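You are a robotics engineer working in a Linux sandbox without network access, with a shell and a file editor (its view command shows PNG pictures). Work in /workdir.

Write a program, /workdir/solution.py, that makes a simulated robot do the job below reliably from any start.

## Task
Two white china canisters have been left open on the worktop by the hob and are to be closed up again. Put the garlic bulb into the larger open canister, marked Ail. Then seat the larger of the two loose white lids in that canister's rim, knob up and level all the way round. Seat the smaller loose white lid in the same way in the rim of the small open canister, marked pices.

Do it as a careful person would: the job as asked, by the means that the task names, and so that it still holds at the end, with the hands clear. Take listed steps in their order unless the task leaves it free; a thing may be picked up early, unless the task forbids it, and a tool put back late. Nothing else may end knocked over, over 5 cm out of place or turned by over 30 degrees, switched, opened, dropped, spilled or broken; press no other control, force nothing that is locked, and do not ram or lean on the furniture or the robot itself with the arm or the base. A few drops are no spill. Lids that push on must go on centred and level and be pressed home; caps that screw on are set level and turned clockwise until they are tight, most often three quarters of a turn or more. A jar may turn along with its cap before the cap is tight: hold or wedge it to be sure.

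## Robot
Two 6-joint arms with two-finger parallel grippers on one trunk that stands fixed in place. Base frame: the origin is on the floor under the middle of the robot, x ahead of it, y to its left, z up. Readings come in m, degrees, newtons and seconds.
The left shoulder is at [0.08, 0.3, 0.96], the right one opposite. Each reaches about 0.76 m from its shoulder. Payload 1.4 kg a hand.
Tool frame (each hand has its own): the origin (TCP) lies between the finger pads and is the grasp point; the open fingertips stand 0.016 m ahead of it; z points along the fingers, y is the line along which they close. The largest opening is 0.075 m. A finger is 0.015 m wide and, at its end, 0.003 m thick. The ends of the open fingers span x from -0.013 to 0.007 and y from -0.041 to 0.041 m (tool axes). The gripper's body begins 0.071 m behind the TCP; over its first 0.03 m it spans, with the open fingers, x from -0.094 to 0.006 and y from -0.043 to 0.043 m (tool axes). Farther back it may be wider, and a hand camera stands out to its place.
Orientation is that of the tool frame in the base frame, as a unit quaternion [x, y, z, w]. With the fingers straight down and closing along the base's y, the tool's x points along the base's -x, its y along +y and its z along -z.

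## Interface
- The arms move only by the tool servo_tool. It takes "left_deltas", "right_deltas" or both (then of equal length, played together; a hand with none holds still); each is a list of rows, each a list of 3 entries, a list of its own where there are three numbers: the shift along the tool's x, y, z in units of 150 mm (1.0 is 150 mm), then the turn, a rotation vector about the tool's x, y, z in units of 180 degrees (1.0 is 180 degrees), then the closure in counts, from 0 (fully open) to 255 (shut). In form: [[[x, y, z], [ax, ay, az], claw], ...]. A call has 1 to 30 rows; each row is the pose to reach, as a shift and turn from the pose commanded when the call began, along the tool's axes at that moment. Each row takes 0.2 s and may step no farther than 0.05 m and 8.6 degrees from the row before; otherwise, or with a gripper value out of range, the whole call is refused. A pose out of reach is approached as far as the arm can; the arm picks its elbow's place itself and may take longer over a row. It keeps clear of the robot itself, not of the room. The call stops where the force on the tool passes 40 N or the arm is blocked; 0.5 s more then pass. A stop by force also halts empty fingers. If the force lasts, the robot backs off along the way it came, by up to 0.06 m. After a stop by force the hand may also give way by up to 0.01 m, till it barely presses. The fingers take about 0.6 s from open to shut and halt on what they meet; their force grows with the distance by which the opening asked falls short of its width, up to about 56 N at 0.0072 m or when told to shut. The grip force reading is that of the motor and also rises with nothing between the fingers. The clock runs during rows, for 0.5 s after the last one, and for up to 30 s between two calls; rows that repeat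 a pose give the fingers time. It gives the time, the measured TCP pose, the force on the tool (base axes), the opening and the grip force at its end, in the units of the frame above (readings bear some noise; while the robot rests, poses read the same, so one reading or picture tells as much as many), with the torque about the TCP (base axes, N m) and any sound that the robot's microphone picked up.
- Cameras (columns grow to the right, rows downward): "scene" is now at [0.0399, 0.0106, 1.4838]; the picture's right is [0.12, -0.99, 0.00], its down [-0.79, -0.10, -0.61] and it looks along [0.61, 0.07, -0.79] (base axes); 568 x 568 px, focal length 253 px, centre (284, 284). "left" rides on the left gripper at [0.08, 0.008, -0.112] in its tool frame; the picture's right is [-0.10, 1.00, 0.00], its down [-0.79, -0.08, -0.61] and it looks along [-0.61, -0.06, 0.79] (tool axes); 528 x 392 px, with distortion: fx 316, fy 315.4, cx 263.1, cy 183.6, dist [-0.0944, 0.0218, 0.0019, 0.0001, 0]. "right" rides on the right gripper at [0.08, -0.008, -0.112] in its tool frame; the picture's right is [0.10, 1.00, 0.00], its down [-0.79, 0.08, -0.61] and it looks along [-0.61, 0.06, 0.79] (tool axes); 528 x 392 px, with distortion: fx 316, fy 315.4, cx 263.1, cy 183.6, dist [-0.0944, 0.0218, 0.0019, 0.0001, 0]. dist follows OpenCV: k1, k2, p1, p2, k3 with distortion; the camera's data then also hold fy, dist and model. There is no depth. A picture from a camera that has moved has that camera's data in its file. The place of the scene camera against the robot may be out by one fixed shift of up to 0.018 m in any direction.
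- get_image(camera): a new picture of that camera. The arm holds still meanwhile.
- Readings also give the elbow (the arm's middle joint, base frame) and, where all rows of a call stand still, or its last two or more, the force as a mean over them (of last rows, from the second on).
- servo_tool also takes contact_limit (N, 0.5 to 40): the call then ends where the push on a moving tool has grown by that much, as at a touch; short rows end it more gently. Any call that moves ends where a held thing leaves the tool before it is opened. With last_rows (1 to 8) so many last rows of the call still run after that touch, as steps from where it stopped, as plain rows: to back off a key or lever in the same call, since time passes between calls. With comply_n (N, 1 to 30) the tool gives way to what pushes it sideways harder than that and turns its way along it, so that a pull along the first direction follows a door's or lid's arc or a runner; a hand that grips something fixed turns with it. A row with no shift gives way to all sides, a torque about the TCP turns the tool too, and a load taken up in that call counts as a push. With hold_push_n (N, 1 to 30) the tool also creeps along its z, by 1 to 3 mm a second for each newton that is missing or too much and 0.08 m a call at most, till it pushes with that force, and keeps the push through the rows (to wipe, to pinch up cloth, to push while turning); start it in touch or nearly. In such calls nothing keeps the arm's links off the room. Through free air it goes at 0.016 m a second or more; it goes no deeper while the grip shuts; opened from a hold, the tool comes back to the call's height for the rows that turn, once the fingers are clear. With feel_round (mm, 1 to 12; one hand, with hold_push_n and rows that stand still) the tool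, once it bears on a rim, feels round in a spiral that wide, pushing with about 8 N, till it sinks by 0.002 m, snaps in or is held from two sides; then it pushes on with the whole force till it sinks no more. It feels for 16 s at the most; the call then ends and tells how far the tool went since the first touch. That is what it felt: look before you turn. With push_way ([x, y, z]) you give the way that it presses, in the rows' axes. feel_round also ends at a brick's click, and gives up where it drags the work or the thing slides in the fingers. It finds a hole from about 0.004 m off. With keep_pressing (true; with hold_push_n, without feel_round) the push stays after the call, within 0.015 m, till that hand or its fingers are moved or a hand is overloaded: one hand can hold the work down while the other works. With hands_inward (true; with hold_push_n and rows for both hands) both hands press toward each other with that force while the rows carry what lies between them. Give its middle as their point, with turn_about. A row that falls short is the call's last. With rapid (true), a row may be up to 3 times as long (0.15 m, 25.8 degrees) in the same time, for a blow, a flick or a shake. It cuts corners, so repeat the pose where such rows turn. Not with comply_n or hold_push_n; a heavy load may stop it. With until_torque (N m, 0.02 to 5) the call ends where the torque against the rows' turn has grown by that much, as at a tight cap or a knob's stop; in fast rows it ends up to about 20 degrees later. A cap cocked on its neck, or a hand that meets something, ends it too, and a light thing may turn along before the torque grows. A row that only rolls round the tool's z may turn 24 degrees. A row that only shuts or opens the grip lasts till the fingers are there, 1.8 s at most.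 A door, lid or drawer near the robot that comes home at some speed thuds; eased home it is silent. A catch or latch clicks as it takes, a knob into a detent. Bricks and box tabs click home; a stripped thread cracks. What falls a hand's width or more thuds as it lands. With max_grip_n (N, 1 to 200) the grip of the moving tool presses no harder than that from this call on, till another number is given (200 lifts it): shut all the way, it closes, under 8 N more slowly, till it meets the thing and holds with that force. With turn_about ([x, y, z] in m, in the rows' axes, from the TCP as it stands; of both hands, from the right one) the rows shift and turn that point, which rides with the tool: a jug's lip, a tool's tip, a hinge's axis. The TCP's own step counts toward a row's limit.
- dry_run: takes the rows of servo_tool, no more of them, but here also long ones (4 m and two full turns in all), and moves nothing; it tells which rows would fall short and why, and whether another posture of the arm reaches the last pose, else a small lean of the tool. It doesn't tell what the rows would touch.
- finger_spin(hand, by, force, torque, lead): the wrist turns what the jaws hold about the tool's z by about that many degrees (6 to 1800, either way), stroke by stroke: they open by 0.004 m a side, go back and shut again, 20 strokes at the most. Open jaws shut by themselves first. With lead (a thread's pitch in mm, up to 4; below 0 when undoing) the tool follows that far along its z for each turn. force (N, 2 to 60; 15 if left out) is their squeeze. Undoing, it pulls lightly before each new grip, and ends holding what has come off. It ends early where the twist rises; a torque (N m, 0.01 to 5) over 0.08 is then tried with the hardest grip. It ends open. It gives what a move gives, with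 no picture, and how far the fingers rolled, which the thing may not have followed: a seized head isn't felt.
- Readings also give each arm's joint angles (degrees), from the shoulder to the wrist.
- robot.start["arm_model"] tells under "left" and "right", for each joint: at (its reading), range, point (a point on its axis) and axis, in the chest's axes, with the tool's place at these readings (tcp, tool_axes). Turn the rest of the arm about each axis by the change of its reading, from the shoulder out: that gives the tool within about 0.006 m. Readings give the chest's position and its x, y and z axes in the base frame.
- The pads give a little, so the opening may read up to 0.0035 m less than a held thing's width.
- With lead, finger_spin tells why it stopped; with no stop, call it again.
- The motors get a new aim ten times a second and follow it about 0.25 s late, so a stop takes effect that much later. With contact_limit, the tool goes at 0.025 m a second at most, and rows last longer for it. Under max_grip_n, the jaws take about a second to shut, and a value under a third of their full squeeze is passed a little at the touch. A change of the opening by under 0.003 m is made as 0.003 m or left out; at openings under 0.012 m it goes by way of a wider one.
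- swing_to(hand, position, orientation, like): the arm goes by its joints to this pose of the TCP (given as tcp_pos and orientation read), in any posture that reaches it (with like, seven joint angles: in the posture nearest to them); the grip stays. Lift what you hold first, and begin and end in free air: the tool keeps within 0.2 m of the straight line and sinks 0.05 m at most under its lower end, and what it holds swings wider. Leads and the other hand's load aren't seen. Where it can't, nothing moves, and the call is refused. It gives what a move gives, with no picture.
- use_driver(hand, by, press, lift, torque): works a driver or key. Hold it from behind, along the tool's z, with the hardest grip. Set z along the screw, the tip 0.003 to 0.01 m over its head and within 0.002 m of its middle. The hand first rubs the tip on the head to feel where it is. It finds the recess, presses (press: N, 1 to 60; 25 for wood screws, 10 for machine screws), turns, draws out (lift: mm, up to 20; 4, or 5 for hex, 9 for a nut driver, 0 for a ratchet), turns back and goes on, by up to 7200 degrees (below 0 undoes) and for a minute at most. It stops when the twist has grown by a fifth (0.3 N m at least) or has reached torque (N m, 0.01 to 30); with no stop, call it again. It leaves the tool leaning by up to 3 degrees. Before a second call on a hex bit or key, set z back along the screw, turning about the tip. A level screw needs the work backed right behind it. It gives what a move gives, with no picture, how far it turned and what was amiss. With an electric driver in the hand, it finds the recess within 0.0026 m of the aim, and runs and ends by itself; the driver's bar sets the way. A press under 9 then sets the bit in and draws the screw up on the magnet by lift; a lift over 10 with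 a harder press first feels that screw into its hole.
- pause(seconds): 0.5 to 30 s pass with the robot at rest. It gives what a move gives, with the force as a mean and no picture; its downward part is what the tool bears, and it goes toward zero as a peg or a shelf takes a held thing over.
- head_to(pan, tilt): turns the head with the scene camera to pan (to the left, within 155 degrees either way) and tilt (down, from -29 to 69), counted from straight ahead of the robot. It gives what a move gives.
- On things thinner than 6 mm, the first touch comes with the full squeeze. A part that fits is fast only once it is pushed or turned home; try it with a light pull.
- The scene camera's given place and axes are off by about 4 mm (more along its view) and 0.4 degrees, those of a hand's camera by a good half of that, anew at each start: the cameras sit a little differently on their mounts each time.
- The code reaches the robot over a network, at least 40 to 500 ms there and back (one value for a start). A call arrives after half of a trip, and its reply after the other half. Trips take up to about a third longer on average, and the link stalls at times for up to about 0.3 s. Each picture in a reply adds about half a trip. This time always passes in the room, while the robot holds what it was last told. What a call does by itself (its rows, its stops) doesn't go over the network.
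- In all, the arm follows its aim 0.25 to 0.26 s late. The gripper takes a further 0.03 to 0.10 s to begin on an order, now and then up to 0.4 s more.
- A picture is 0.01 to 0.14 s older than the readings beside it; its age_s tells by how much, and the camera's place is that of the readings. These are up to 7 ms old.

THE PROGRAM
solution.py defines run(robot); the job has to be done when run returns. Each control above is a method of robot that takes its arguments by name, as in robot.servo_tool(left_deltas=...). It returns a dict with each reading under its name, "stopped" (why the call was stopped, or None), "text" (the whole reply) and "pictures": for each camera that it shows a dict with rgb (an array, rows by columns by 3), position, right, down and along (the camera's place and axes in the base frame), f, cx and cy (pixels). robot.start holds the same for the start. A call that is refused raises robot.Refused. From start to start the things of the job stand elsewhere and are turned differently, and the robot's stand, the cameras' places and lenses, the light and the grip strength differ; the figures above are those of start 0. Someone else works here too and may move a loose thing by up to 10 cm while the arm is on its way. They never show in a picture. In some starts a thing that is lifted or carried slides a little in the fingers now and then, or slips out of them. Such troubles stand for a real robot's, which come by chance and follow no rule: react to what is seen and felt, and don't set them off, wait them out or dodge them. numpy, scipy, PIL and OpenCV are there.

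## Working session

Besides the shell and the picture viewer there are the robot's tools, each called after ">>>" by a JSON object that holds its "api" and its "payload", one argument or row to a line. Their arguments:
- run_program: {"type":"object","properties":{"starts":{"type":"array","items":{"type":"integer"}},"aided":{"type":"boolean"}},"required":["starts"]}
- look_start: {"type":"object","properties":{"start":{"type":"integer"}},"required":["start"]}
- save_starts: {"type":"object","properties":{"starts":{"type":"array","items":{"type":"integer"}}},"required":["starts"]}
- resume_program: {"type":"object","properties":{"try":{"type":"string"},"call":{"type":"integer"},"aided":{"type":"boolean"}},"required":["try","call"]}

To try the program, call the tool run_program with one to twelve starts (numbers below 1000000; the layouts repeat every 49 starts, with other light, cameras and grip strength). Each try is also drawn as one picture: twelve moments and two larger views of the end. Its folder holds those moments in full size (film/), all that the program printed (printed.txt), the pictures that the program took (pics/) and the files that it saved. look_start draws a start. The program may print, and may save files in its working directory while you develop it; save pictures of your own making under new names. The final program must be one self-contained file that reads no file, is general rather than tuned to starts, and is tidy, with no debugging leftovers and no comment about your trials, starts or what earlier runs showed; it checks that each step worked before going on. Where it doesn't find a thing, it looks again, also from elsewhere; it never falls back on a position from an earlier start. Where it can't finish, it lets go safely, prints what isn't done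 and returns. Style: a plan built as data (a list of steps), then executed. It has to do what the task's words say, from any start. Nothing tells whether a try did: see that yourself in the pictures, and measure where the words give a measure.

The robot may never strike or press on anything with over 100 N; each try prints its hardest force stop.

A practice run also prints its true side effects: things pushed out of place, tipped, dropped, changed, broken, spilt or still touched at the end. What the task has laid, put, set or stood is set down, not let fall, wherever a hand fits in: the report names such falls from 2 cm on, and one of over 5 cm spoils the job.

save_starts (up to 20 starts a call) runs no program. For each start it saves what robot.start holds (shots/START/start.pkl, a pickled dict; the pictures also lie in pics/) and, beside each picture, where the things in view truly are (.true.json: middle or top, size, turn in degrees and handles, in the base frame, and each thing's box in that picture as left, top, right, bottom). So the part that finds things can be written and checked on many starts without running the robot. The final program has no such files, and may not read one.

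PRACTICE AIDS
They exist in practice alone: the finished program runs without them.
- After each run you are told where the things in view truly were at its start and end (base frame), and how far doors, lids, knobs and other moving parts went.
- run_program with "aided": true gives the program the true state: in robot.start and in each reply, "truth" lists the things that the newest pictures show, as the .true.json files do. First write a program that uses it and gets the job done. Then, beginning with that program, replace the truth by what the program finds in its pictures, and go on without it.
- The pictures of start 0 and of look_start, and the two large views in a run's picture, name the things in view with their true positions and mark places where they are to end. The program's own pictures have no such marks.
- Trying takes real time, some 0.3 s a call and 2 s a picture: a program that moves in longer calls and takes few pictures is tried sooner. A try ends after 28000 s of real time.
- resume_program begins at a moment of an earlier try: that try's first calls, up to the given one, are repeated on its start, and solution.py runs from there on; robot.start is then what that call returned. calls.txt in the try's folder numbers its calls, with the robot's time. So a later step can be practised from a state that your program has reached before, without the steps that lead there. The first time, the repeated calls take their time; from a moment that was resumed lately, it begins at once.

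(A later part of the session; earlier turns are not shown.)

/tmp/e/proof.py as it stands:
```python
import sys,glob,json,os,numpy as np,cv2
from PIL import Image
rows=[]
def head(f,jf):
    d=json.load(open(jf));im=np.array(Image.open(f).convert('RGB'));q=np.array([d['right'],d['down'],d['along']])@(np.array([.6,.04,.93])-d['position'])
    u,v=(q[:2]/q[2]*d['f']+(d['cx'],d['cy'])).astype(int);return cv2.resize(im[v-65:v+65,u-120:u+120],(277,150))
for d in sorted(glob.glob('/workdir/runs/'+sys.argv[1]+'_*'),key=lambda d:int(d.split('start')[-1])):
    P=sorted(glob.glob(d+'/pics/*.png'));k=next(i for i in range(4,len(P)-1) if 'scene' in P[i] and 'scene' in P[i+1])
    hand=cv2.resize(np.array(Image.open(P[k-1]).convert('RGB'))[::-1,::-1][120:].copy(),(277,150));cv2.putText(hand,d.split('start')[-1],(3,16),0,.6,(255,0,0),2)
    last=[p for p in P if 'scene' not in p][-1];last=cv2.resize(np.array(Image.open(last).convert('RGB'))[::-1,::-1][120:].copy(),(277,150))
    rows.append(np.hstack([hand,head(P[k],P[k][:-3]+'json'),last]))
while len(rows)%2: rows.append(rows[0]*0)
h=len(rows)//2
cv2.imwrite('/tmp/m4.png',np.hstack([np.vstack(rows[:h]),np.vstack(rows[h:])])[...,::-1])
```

View /tmp/m4.png

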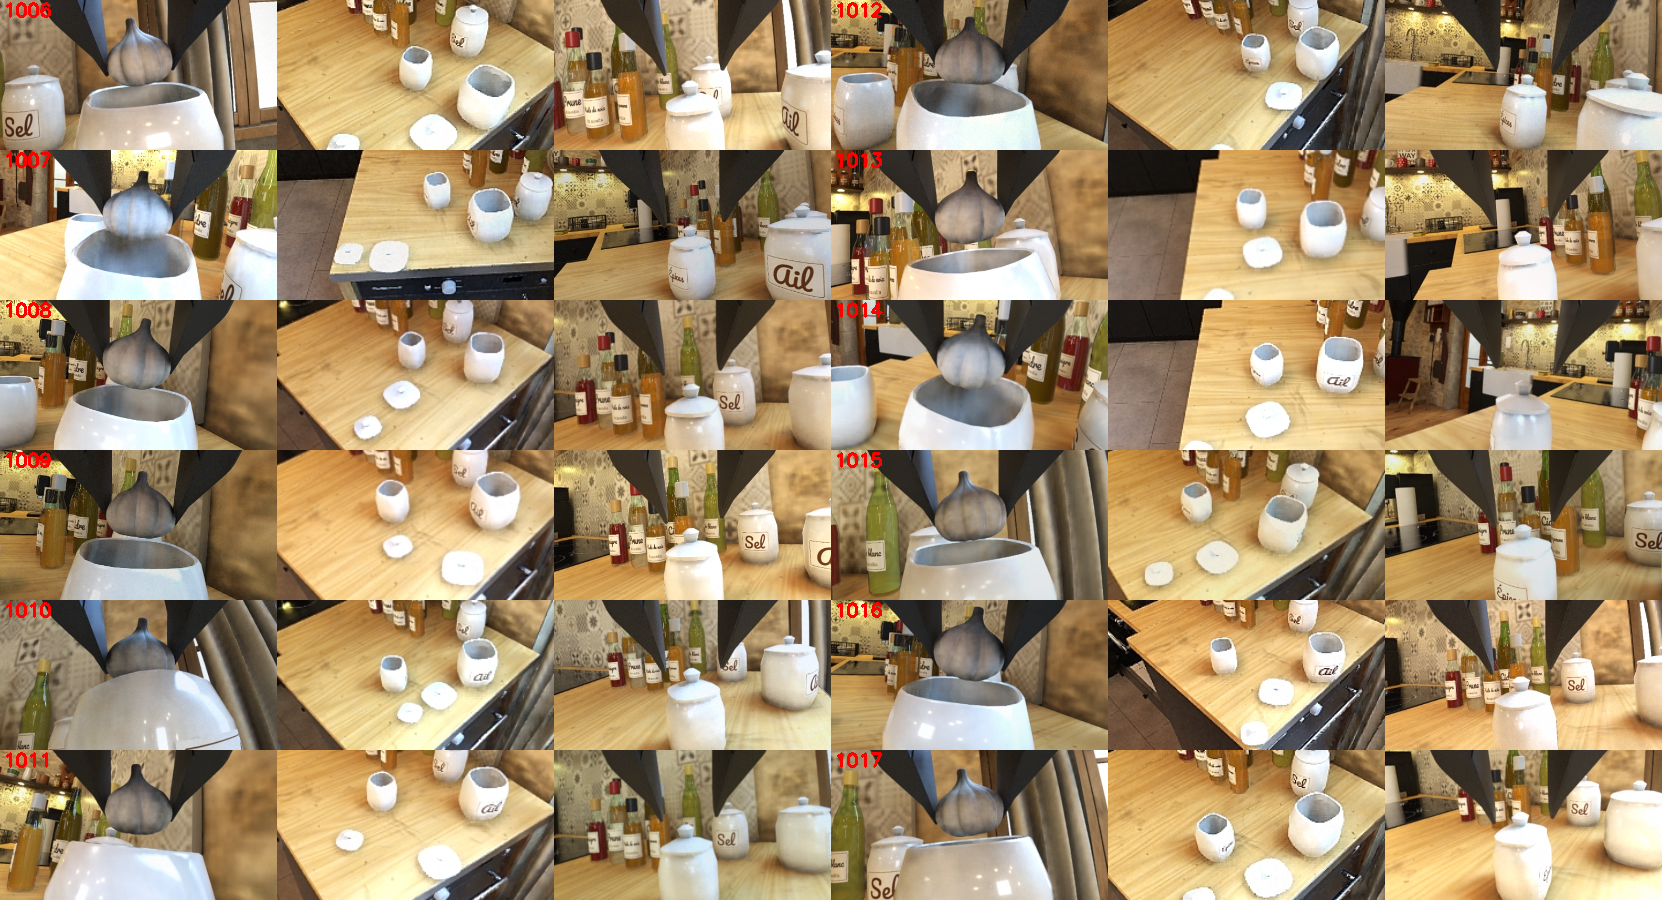

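```bash
cd /workdir && cmp solution.py dev_bak3/solution_final_045.py && echo same && wc solution.py && ls | head -50
```

```text
same
 1560  9856 77960 solution.py
__pycache__
dev
dev_bak1
dev_bak2
dev_bak3
dev_v1
pics
runs
shots
solution.py
start0
```

>>> {"api": "run_program", "payload": {
  "starts": [1018,1019,1020,1021,1022,1023,1024,1025,1026,1027,1028],
  "aided": false
}}

```text
start 1018: the program ran to its end; ended at 191 s after 86 calls; force stops 0; side effects: none; picture: runs/047_start1018/film.png
truly, at the start (base frame, m): garlic bulb middle [0.486, 0.289, 0.926], turned 36.0 degrees; garlic canister middle [0.556, -0.083, 0.955], turned 120.0 degrees; garlic canister lid middle [0.443, 0.018, 0.918], turned -45.0 degrees; spice canister lid middle [0.372, 0.089, 0.918], turned -135.0 degrees; spice canister middle [0.586, 0.163, 0.944], turned -131.0 degrees; dishwasher program dial middle [0.459, -0.031, 0.777], turned to 0.0 degrees (shut 0.0, open 240.0); dishwasher start button middle [0.664, -0.223, 0.771], slid to -0.0 (shut 0.0, open 0.002); salt canister middle [0.747, -0.102, 0.955], turned -135.0 degrees; salt canister lid middle [0.747, -0.102, 1.022], turned -135.0 degrees
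truly, at the end (base frame, m): garlic canister middle [0.556, -0.083, 0.955], turned 120.0 degrees; garlic canister lid middle [0.556, -0.084, 1.022], turned -59.0 degrees; spice canister lid middle [0.586, 0.163, 1.0], turned -132.0 degrees; spice canister middle [0.586, 0.163, 0.944], turned -131.0 degrees
truly, parts that move: dishwasher program dial turns from 0 (shut) to 240 (open) degrees: 0 at the start, 0 to 0 on the way, 0 at the end; dishwasher start button slides from 0 (shut) to 2 (open) mm: -0 at the start, -0 to -0 on the way, -0 at the end; dishwasher power button slides from 0 (shut) to 2 (open) mm: -0 at the start, -0 to -0 on the way, -0 at the end

start 1019: the program ran to its end; ended at 303 s after 118 calls; force stops 0; side effects: none; picture: runs/047_start1019/film.png
truly, at the start (base frame, m): garlic bulb middle [0.738, 0.221, 0.926], turned 164.0 degrees; garlic canister middle [0.745, -0.042, 0.955], turned -70.0 degrees; garlic canister lid middle [0.521, -0.049, 0.918], turned 83.0 degrees; spice canister lid middle [0.56, 0.124, 0.918], turned -147.0 degrees; spice canister middle [0.705, 0.11, 0.944], turned 52.0 degrees; dishwasher program dial middle [0.601, -0.173, 0.777], turned to 0.0 degrees (shut 0.0, open 240.0)
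truly, at the end (base frame, m): garlic canister middle [0.745, -0.042, 0.955], turned -70.0 degrees; garlic canister lid middle [0.742, -0.043, 1.022], turned 109.0 degrees; spice canister lid middle [0.706, 0.109, 1.0], turned -130.0 degrees; spice canister middle [0.705, 0.11, 0.944], turned 52.0 degrees
truly, parts that move: dishwasher program dial turns from 0 (shut) to 240 (open) degrees: 0 at the start, 0 to 0 on the way, 0 at the end; dishwasher power button slides from 0 (shut) to 2 (open) mm: -0 at the start, -0 to -0 on the way, -0 at the end; dishwasher start button slides from 0 (shut) to 2 (open) mm: -0 at the start, -0 to -0 on the way, -0 at the end

start 1020: the program ran to its end; ended at 276 s after 114 calls; force stops 0; side effects: none; picture: runs/047_start1020/film.png
truly, at the start (base frame, m): garlic bulb middle [0.711, 0.145, 0.926], turned 93.0 degrees; garlic canister middle [0.49, -0.288, 0.955], turned 14.0 degrees; garlic canister lid middle [0.477, -0.044, 0.918], turned 65.0 degrees; spice canister lid middle [0.601, 0.162, 0.918], turned -156.0 degrees; spice canister middle [0.62, -0.129, 0.944], turned 121.0 degrees; dishwasher start button middle [0.362, -0.377, 0.771], slid to -0.0 (shut 0.0, open 0.002); dishwasher program dial middle [0.353, -0.097, 0.777], turned to 0.0 degrees (shut 0.0, open 240.0); salt canister middle [0.634, -0.35, 0.955], turned -180.0 degrees; salt canister lid middle [0.634, -0.35, 1.022], turned -180.0 degrees
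truly, at the end (base frame, m): garlic canister middle [0.49, -0.288, 0.955], turned 14.0 degrees; garlic canister lid middle [0.488, -0.288, 1.022], turned 15.0 degrees; spice canister lid middle [0.618, -0.129, 1.0], turned 121.0 degrees; spice canister middle [0.62, -0.129, 0.944], turned 121.0 degrees; dishwasher program dial middle [0.353, -0.097, 0.777], turned to 0.0 degrees (shut 0.0, open 240.0); salt canister lid middle [0.634, -0.35, 1.022], turned -180.0 degrees; salt canister middle [0.634, -0.35, 0.955], turned -180.0 degrees
truly, parts that move: dishwasher start button slides from 0 (shut) to 2 (open) mm: -0 at the start, -0 to -0 on the way, -0 at the end; dishwasher program dial turns from 0 (shut) to 240 (open) degrees: 0 at the start, 0 to 0 on the way, 0 at the end

start 1021: the program ran to its end; ended at 213 s after 95 calls; force stops 0; side effects: none; picture: runs/047_start1021/film.png
truly, at the start (base frame, m): garlic bulb middle [0.589, 0.31, 0.926], turned 125.0 degrees; garlic canister middle [0.617, -0.089, 0.955], turned 55.0 degrees; garlic canister lid middle [0.46, 0.106, 0.918], turned -45.0 degrees; spice canister lid middle [0.419, 0.21, 0.918], turned -27.0 degrees; spice canister middle [0.633, 0.192, 0.944], turned 157.0 degrees; dishwasher program dial middle [0.459, -0.031, 0.777], turned to 0.0 degrees (shut 0.0, open 240.0); dishwasher start button middle [0.664, -0.223, 0.771], slid to -0.0 (shut 0.0, open 0.002)
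truly, at the end (base frame, m): garlic canister middle [0.617, -0.089, 0.955], turned 55.0 degrees; garlic canister lid middle [0.617, -0.09, 1.022], turned -35.0 degrees; spice canister lid middle [0.633, 0.192, 1.0], turned -23.0 degrees; spice canister middle [0.633, 0.192, 0.944], turned 157.0 degrees
truly, parts that move: dishwasher program dial turns from 0 (shut) to 240 (open) degrees: 0 at the start, 0 to 0 on the way, 0 at the end; dishwasher start button slides from 0 (shut) to 2 (open) mm: -0 at the start, -0 to -0 on the way, -0 at the end; dishwasher power button slides from 0 (shut) to 2 (open) mm: -0 at the start, -0 to -0 on the way, -0 at the end
seat the large lid on the large canister: the right hand doesn't see the large lid where it was

start 1022: the program ran to its end; ended at 251 s after 113 calls; force stops 0; side effects: none; picture: runs/047_start1022/film.png
truly, at the start (base frame, m): garlic bulb middle [0.603, 0.32, 0.926], turned 143.0 degrees; garlic canister middle [0.73, -0.064, 0.955], turned -61.0 degrees; garlic canister lid middle [0.435, 0.03, 0.918], turned 106.0 degrees; spice canister lid middle [0.527, 0.158, 0.918], turned -37.0 degrees; spice canister middle [0.626, 0.096, 0.944], turned -139.0 degrees; dishwasher program dial middle [0.53, -0.102, 0.777], turned to 0.0 degrees (shut 0.0, open 240.0); dishwasher power button middle [0.494, -0.053, 0.771], slid to -0.0 (shut 0.0, open 0.002)
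truly, at the end (base frame, m): garlic canister middle [0.73, -0.064, 0.955], turned -61.0 degrees; garlic canister lid middle [0.728, -0.063, 1.022], turned 120.0 degrees; spice canister lid middle [0.624, 0.096, 1.0], turned -53.0 degrees; spice canister middle [0.627, 0.096, 0.944], turned -139.0 degrees
truly, parts that move: dishwasher program dial turns from 0 (shut) to 240 (open) degrees: 0 at the start, 0 to 0 on the way, 0 at the end; dishwasher power button slides from 0 (shut) to 2 (open) mm: -0 at the start, -0 to -0 on the way, -0 at the end; dishwasher start button slides from 0 (shut) to 2 (open) mm: -0 at the start, -0 to -0 on the way, -0 at the end

start 1023: the program ran to its end; ended at 261 s after 109 calls; force stops 0; side effects: none; picture: runs/047_start1023/film.png
truly, at the start (base frame, m): garlic bulb middle [0.501, 0.216, 0.926], turned -173.0 degrees; garlic canister middle [0.591, -0.15, 0.955], turned -136.0 degrees; garlic canister lid middle [0.488, 0.027, 0.918], turned 75.0 degrees; spice canister lid middle [0.419, 0.129, 0.918], turned 17.0 degrees; spice canister middle [0.677, 0.112, 0.944], turned -59.0 degrees; dishwasher program dial middle [0.459, -0.102, 0.777], turned to 0.0 degrees (shut 0.0, open 240.0); dishwasher power button middle [0.423, -0.053, 0.771], slid to -0.0 (shut 0.0, open 0.002); dishwasher start button middle [0.664, -0.294, 0.771], slid to -0.0 (shut 0.0, open 0.002); salt canister middle [0.771, -0.148, 0.955], turned -135.0 degrees; salt canister lid middle [0.771, -0.148, 1.022], turned -135.0 degrees
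truly, at the end (base frame, m): garlic canister middle [0.591, -0.15, 0.955], turned -136.0 degrees; garlic canister lid middle [0.591, -0.15, 1.022], turned 44.0 degrees; spice canister lid middle [0.675, 0.112, 1.0], turned 34.0 degrees; spice canister middle [0.677, 0.112, 0.944], turned -58.0 degrees
truly, parts that move: dishwasher program dial turns from 0 (shut) to 240 (open) degrees: 0 at the start, 0 to 0 on the way, 0 at the end; dishwasher power button slides from 0 (shut) to 2 (open) mm: -0 at the start, -0 to -0 on the way, -0 at the end; dishwasher start button slides from 0 (shut) to 2 (open) mm: -0 at the start, -0 to -0 on the way, -0 at the end
seat the large lid on the large canister: the large lid slipped out of the right hand

start 1024: the program ran to its end; ended at 274 s after 114 calls; force stops 0; side effects: none; picture: runs/047_start1024/film.png
truly, at the start (base frame, m): garlic bulb middle [0.583, 0.25, 0.926], turned -32.0 degrees; garlic canister middle [0.686, -0.141, 0.955], turned 109.0 degrees; garlic canister lid middle [0.513, 0.068, 0.918], turned 42.0 degrees; spice canister lid middle [0.333, 0.129, 0.918], turned -150.0 degrees; spice canister middle [0.686, 0.17, 0.944], turned 12.0 degrees; dishwasher program dial middle [0.459, -0.031, 0.777], turned to 0.0 degrees (shut 0.0, open 240.0); dishwasher start button middle [0.664, -0.223, 0.771], slid to -0.0 (shut 0.0, open 0.002)
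truly, at the end (base frame, m): garlic canister middle [0.686, -0.141, 0.955], turned 109.0 degrees; garlic canister lid middle [0.688, -0.14, 1.022], turned 19.0 degrees; spice canister lid middle [0.687, 0.171, 1.0], turned -169.0 degrees; spice canister middle [0.686, 0.171, 0.944], turned 14.0 degrees
truly, parts that move: dishwasher program dial turns from 0 (shut) to 240 (open) degrees: 0 at the start, 0 to 0 on the way, 0 at the end; dishwasher start button slides from 0 (shut) to 2 (open) mm: -0 at the start, -0 to -0 on the way, -0 at the end; dishwasher power button slides from 0 (shut) to 2 (open) mm: -0 at the start, -0 to -0 on the way, -0 at the end

start 1025: the program ran to its end; ended at 179 s after 91 calls; force stops 0; side effects: none; picture: runs/047_start1025/film.png
truly, at the start (base frame, m): garlic bulb middle [0.543, 0.318, 0.926], turned 115.0 degrees; garlic canister middle [0.536, -0.143, 0.955], turned -45.0 degrees; garlic canister lid middle [0.47, -0.025, 0.918], turned 130.0 degrees; spice canister lid middle [0.427, 0.095, 0.918], turned 177.0 degrees; spice canister middle [0.635, 0.139, 0.944], turned 180.0 degrees; dishwasher program dial middle [0.459, -0.102, 0.777], turned to 0.0 degrees (shut 0.0, open 240.0); dishwasher power button middle [0.423, -0.053, 0.771], slid to -0.0 (shut 0.0, open 0.002); dishwasher start button middle [0.664, -0.294, 0.771], slid to -0.0 (shut 0.0, open 0.002); salt canister middle [0.748, -0.171, 0.955], turned -135.0 degrees; salt canister lid middle [0.748, -0.171, 1.022], turned -135.0 degrees
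truly, at the end (base frame, m): garlic canister middle [0.536, -0.143, 0.955], turned -45.0 degrees; garlic canister lid middle [0.536, -0.144, 1.022], turned 135.0 degrees; spice canister lid middle [0.636, 0.137, 1.0], turned -180.0 degrees; spice canister middle [0.635, 0.139, 0.944], turned 179.0 degrees
truly, parts that move: dishwasher program dial turns from 0 (shut) to 240 (open) degrees: 0 at the start, 0 to 0 on the way, 0 at the end; dishwasher power button slides from 0 (shut) to 2 (open) mm: -0 at the start, -0 to -0 on the way, -0 at the end; dishwasher start button slides from 0 (shut) to 2 (open) mm: -0 at the start, -0 to -0 on the way, -0 at the end

start 1026: the program ran to its end; ended at 304 s after 100 calls; force stops 0; side effects: none; picture: runs/047_start1026/film.png
truly, at the start (base frame, m): garlic bulb middle [0.789, 0.084, 0.926], turned 37.0 degrees; garlic canister middle [0.577, -0.189, 0.955], turned -134.0 degrees; garlic canister lid middle [0.536, -0.014, 0.918], turned -131.0 degrees; spice canister lid middle [0.672, 0.217, 0.918], turned 119.0 degrees; spice canister middle [0.711, -0.021, 0.944], turned 149.0 degrees; dishwasher start button middle [0.512, -0.327, 0.771], slid to -0.0 (shut 0.0, open 0.002); dishwasher program dial middle [0.503, -0.047, 0.777], turned to 0.0 degrees (shut 0.0, open 240.0); dishwasher power button middle [0.512, 0.013, 0.771], slid to -0.0 (shut 0.0, open 0.002); salt canister middle [0.73, -0.327, 0.955], turned -180.0 degrees; salt canister lid middle [0.73, -0.327, 1.022], turned -180.0 degrees
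truly, at the end (base frame, m): garlic canister middle [0.577, -0.189, 0.955], turned -134.0 degrees; garlic canister lid middle [0.56, -0.157, 1.028], turned -135.0 degrees; spice canister lid middle [0.672, 0.217, 0.918], turned 119.0 degrees; spice canister middle [0.711, -0.021, 0.944], turned 149.0 degrees; dishwasher start button middle [0.512, -0.327, 0.771], slid to -0.0 (shut 0.0, open 0.002)
truly, parts that move: dishwasher start button slides from 0 (shut) to 2 (open) mm: -0 at the start, -0 to -0 on the way, -0 at the end; dishwasher program dial turns from 0 (shut) to 240 (open) degrees: 0 at the start, 0 to 0 on the way, 0 at the end; dishwasher power button slides from 0 (shut) to 2 (open) mm: -0 at the start, -0 to -0 on the way, -0 at the end
seat the large lid on the large canister: the large lid slipped out of the right hand
seat the large lid on the large canister: the right hand doesn't see the large lid where it was
seat the large lid on the large canister: no hand can bring the large lid to the large canister
seat the large lid on the large canister: no hand can bring the large lid to the large canister
seat the large lid on the large canister: no hand can bring the large lid to the large canister
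Not done: seat the large lid on the large canister; seat the small lid on the small canister

start 1027: the program ran to its end; ended at 194 s after 91 calls; force stops 0; side effects: none; picture: runs/047_start1027/film.png
truly, at the start (base frame, m): garlic bulb middle [0.53, 0.313, 0.926], turned -36.0 degrees; garlic canister middle [0.588, -0.107, 0.955], turned 124.0 degrees; garlic canister lid middle [0.457, -0.023, 0.918], turned -49.0 degrees; spice canister lid middle [0.319, 0.114, 0.918], turned -75.0 degrees; spice canister middle [0.648, 0.144, 0.944], turned 113.0 degrees; dishwasher program dial middle [0.459, -0.102, 0.777], turned to 0.0 degrees (shut 0.0, open 240.0); dishwasher power button middle [0.423, -0.053, 0.771], slid to -0.0 (shut 0.0, open 0.002); salt canister middle [0.756, -0.163, 0.955], turned -135.0 degrees; salt canister lid middle [0.756, -0.163, 1.022], turned -135.0 degrees
truly, at the end (base frame, m): garlic canister middle [0.588, -0.107, 0.955], turned 124.0 degrees; garlic canister lid middle [0.586, -0.108, 1.022], turned -56.0 degrees; spice canister lid middle [0.65, 0.142, 1.0], turned -67.0 degrees; spice canister middle [0.648, 0.144, 0.944], turned 113.0 degrees
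truly, parts that move: dishwasher program dial turns from 0 (shut) to 240 (open) degrees: 0 at the start, 0 to 0 on the way, 0 at the end; dishwasher power button slides from 0 (shut) to 2 (open) mm: -0 at the start, -0 to -0 on the way, -0 at the end; dishwasher start button slides from 0 (shut) to 2 (open) mm: -0 at the start, -0 to -0 on the way, -0 at the end

start 1028: the program ran to its end; ended at 221 s after 99 calls; force stops 0; side effects: none; picture: runs/047_start1028/film.png
truly, at the start (base frame, m): garlic bulb middle [0.566, 0.25, 0.926], turned -84.0 degrees; garlic canister middle [0.672, -0.083, 0.955], turned -72.0 degrees; garlic canister lid middle [0.487, -0.029, 0.918], turned 138.0 degrees; spice canister lid middle [0.443, 0.095, 0.918], turned 91.0 degrees; spice canister middle [0.628, 0.088, 0.944], turned -32.0 degrees; dishwasher program dial middle [0.53, -0.102, 0.777], turned to 0.0 degrees (shut 0.0, open 240.0); dishwasher power button middle [0.494, -0.053, 0.771], slid to -0.0 (shut 0.0, open 0.002); dishwasher start button middle [0.734, -0.294, 0.771], slid to -0.0 (shut 0.0, open 0.002); salt canister middle [0.819, -0.171, 0.955], turned -135.0 degrees
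truly, at the end (base frame, m): garlic canister middle [0.672, -0.083, 0.955], turned -72.0 degrees; garlic canister lid middle [0.671, -0.083, 1.022], turned 108.0 degrees; spice canister lid middle [0.628, 0.088, 1.0], turned 58.0 degrees; spice canister middle [0.628, 0.088, 0.944], turned -32.0 degrees
truly, parts that move: dishwasher program dial turns from 0 (shut) to 240 (open) degrees: 0 at the start, 0 to 0 on the way, 0 at the end; dishwasher power button slides from 0 (shut) to 2 (open) mm: -0 at the start, -0 to -0 on the way, -0 at the end; dishwasher start button slides from 0 (shut) to 2 (open) mm: -0 at the start, -0 to -0 on the way, -0 at the end
seat the large lid on the large canister: the right hand doesn't see the large lid where it was
```

```bash
cd /workdir && cat runs/047_start1026/printed.txt; tail -40 runs/047_start1026/calls.txt | cut -c1-220; ls runs/047_start1026/pics | tail -30; python3 /tmp/e/proof.py 047
```

```text
seat the large lid on the large canister: the large lid slipped out of the right hand
seat the large lid on the large canister: the right hand doesn't see the large lid where it was
seat the large lid on the large canister: no hand can bring the large lid to the large canister
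seat the large lid on the large canister: no hand can bring the large lid to the large canister
seat the large lid on the large canister: no hand can bring the large lid to the large canister
Not done: seat the large lid on the large canister; seat the small lid on the small canister
61 208.5 s get_image
62 210.2 s get_image
63 215.9 s servo_tool
64 216.4 s get_image
65 220.3 s servo_tool
66 220.7 s get_image
67 223.0 s servo_tool
68 225.3 s servo_tool
69 226.9 s servo_tool
70 227.3 s get_image
71 231.6 s servo_tool
72 233.9 s servo_tool
73 234.4 s get_image
74 239.6 s servo_tool
75 241.5 s servo_tool
76 245.4 s servo_tool
77 250.7 s servo_tool
78 251.1 s get_image
79 253.7 s head_to
80 254.1 s get_image
81 257.2 s head_to
82 257.6 s get_image
83 260.2 s head_to
84 260.7 s get_image
85 265.0 s servo_tool
86 265.4 s get_image
87 270.0 s servo_tool
88 274.3 s servo_tool
89 274.7 s get_image
90 279.1 s servo_tool
91 284.6 s servo_tool
92 285.1 s get_image
93 289.8 s servo_tool
94 290.2 s get_image
95 292.8 s servo_tool
96 295.5 s servo_tool
97 299.4 s servo_tool
98 299.8 s get_image
99 301.9 s get_image
100 303.2 s get_image
083_right.json
083_right.png
085_right.json
085_right.png
090_right.json
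090_right.png
093_right.json
093_right.png
099_scene.json
099_scene.png
101_scene.json
101_scene.png
103_scene.json
103_scene.png
105_scene.json
105_scene.png
107_left.json
107_left.png
110_right.json
110_right.png
114_right.json
114_right.png
117_right.json
117_right.png
121_scene.json
121_scene.png
122_scene.json
122_scene.png
123_scene.json
123_scene.png
```

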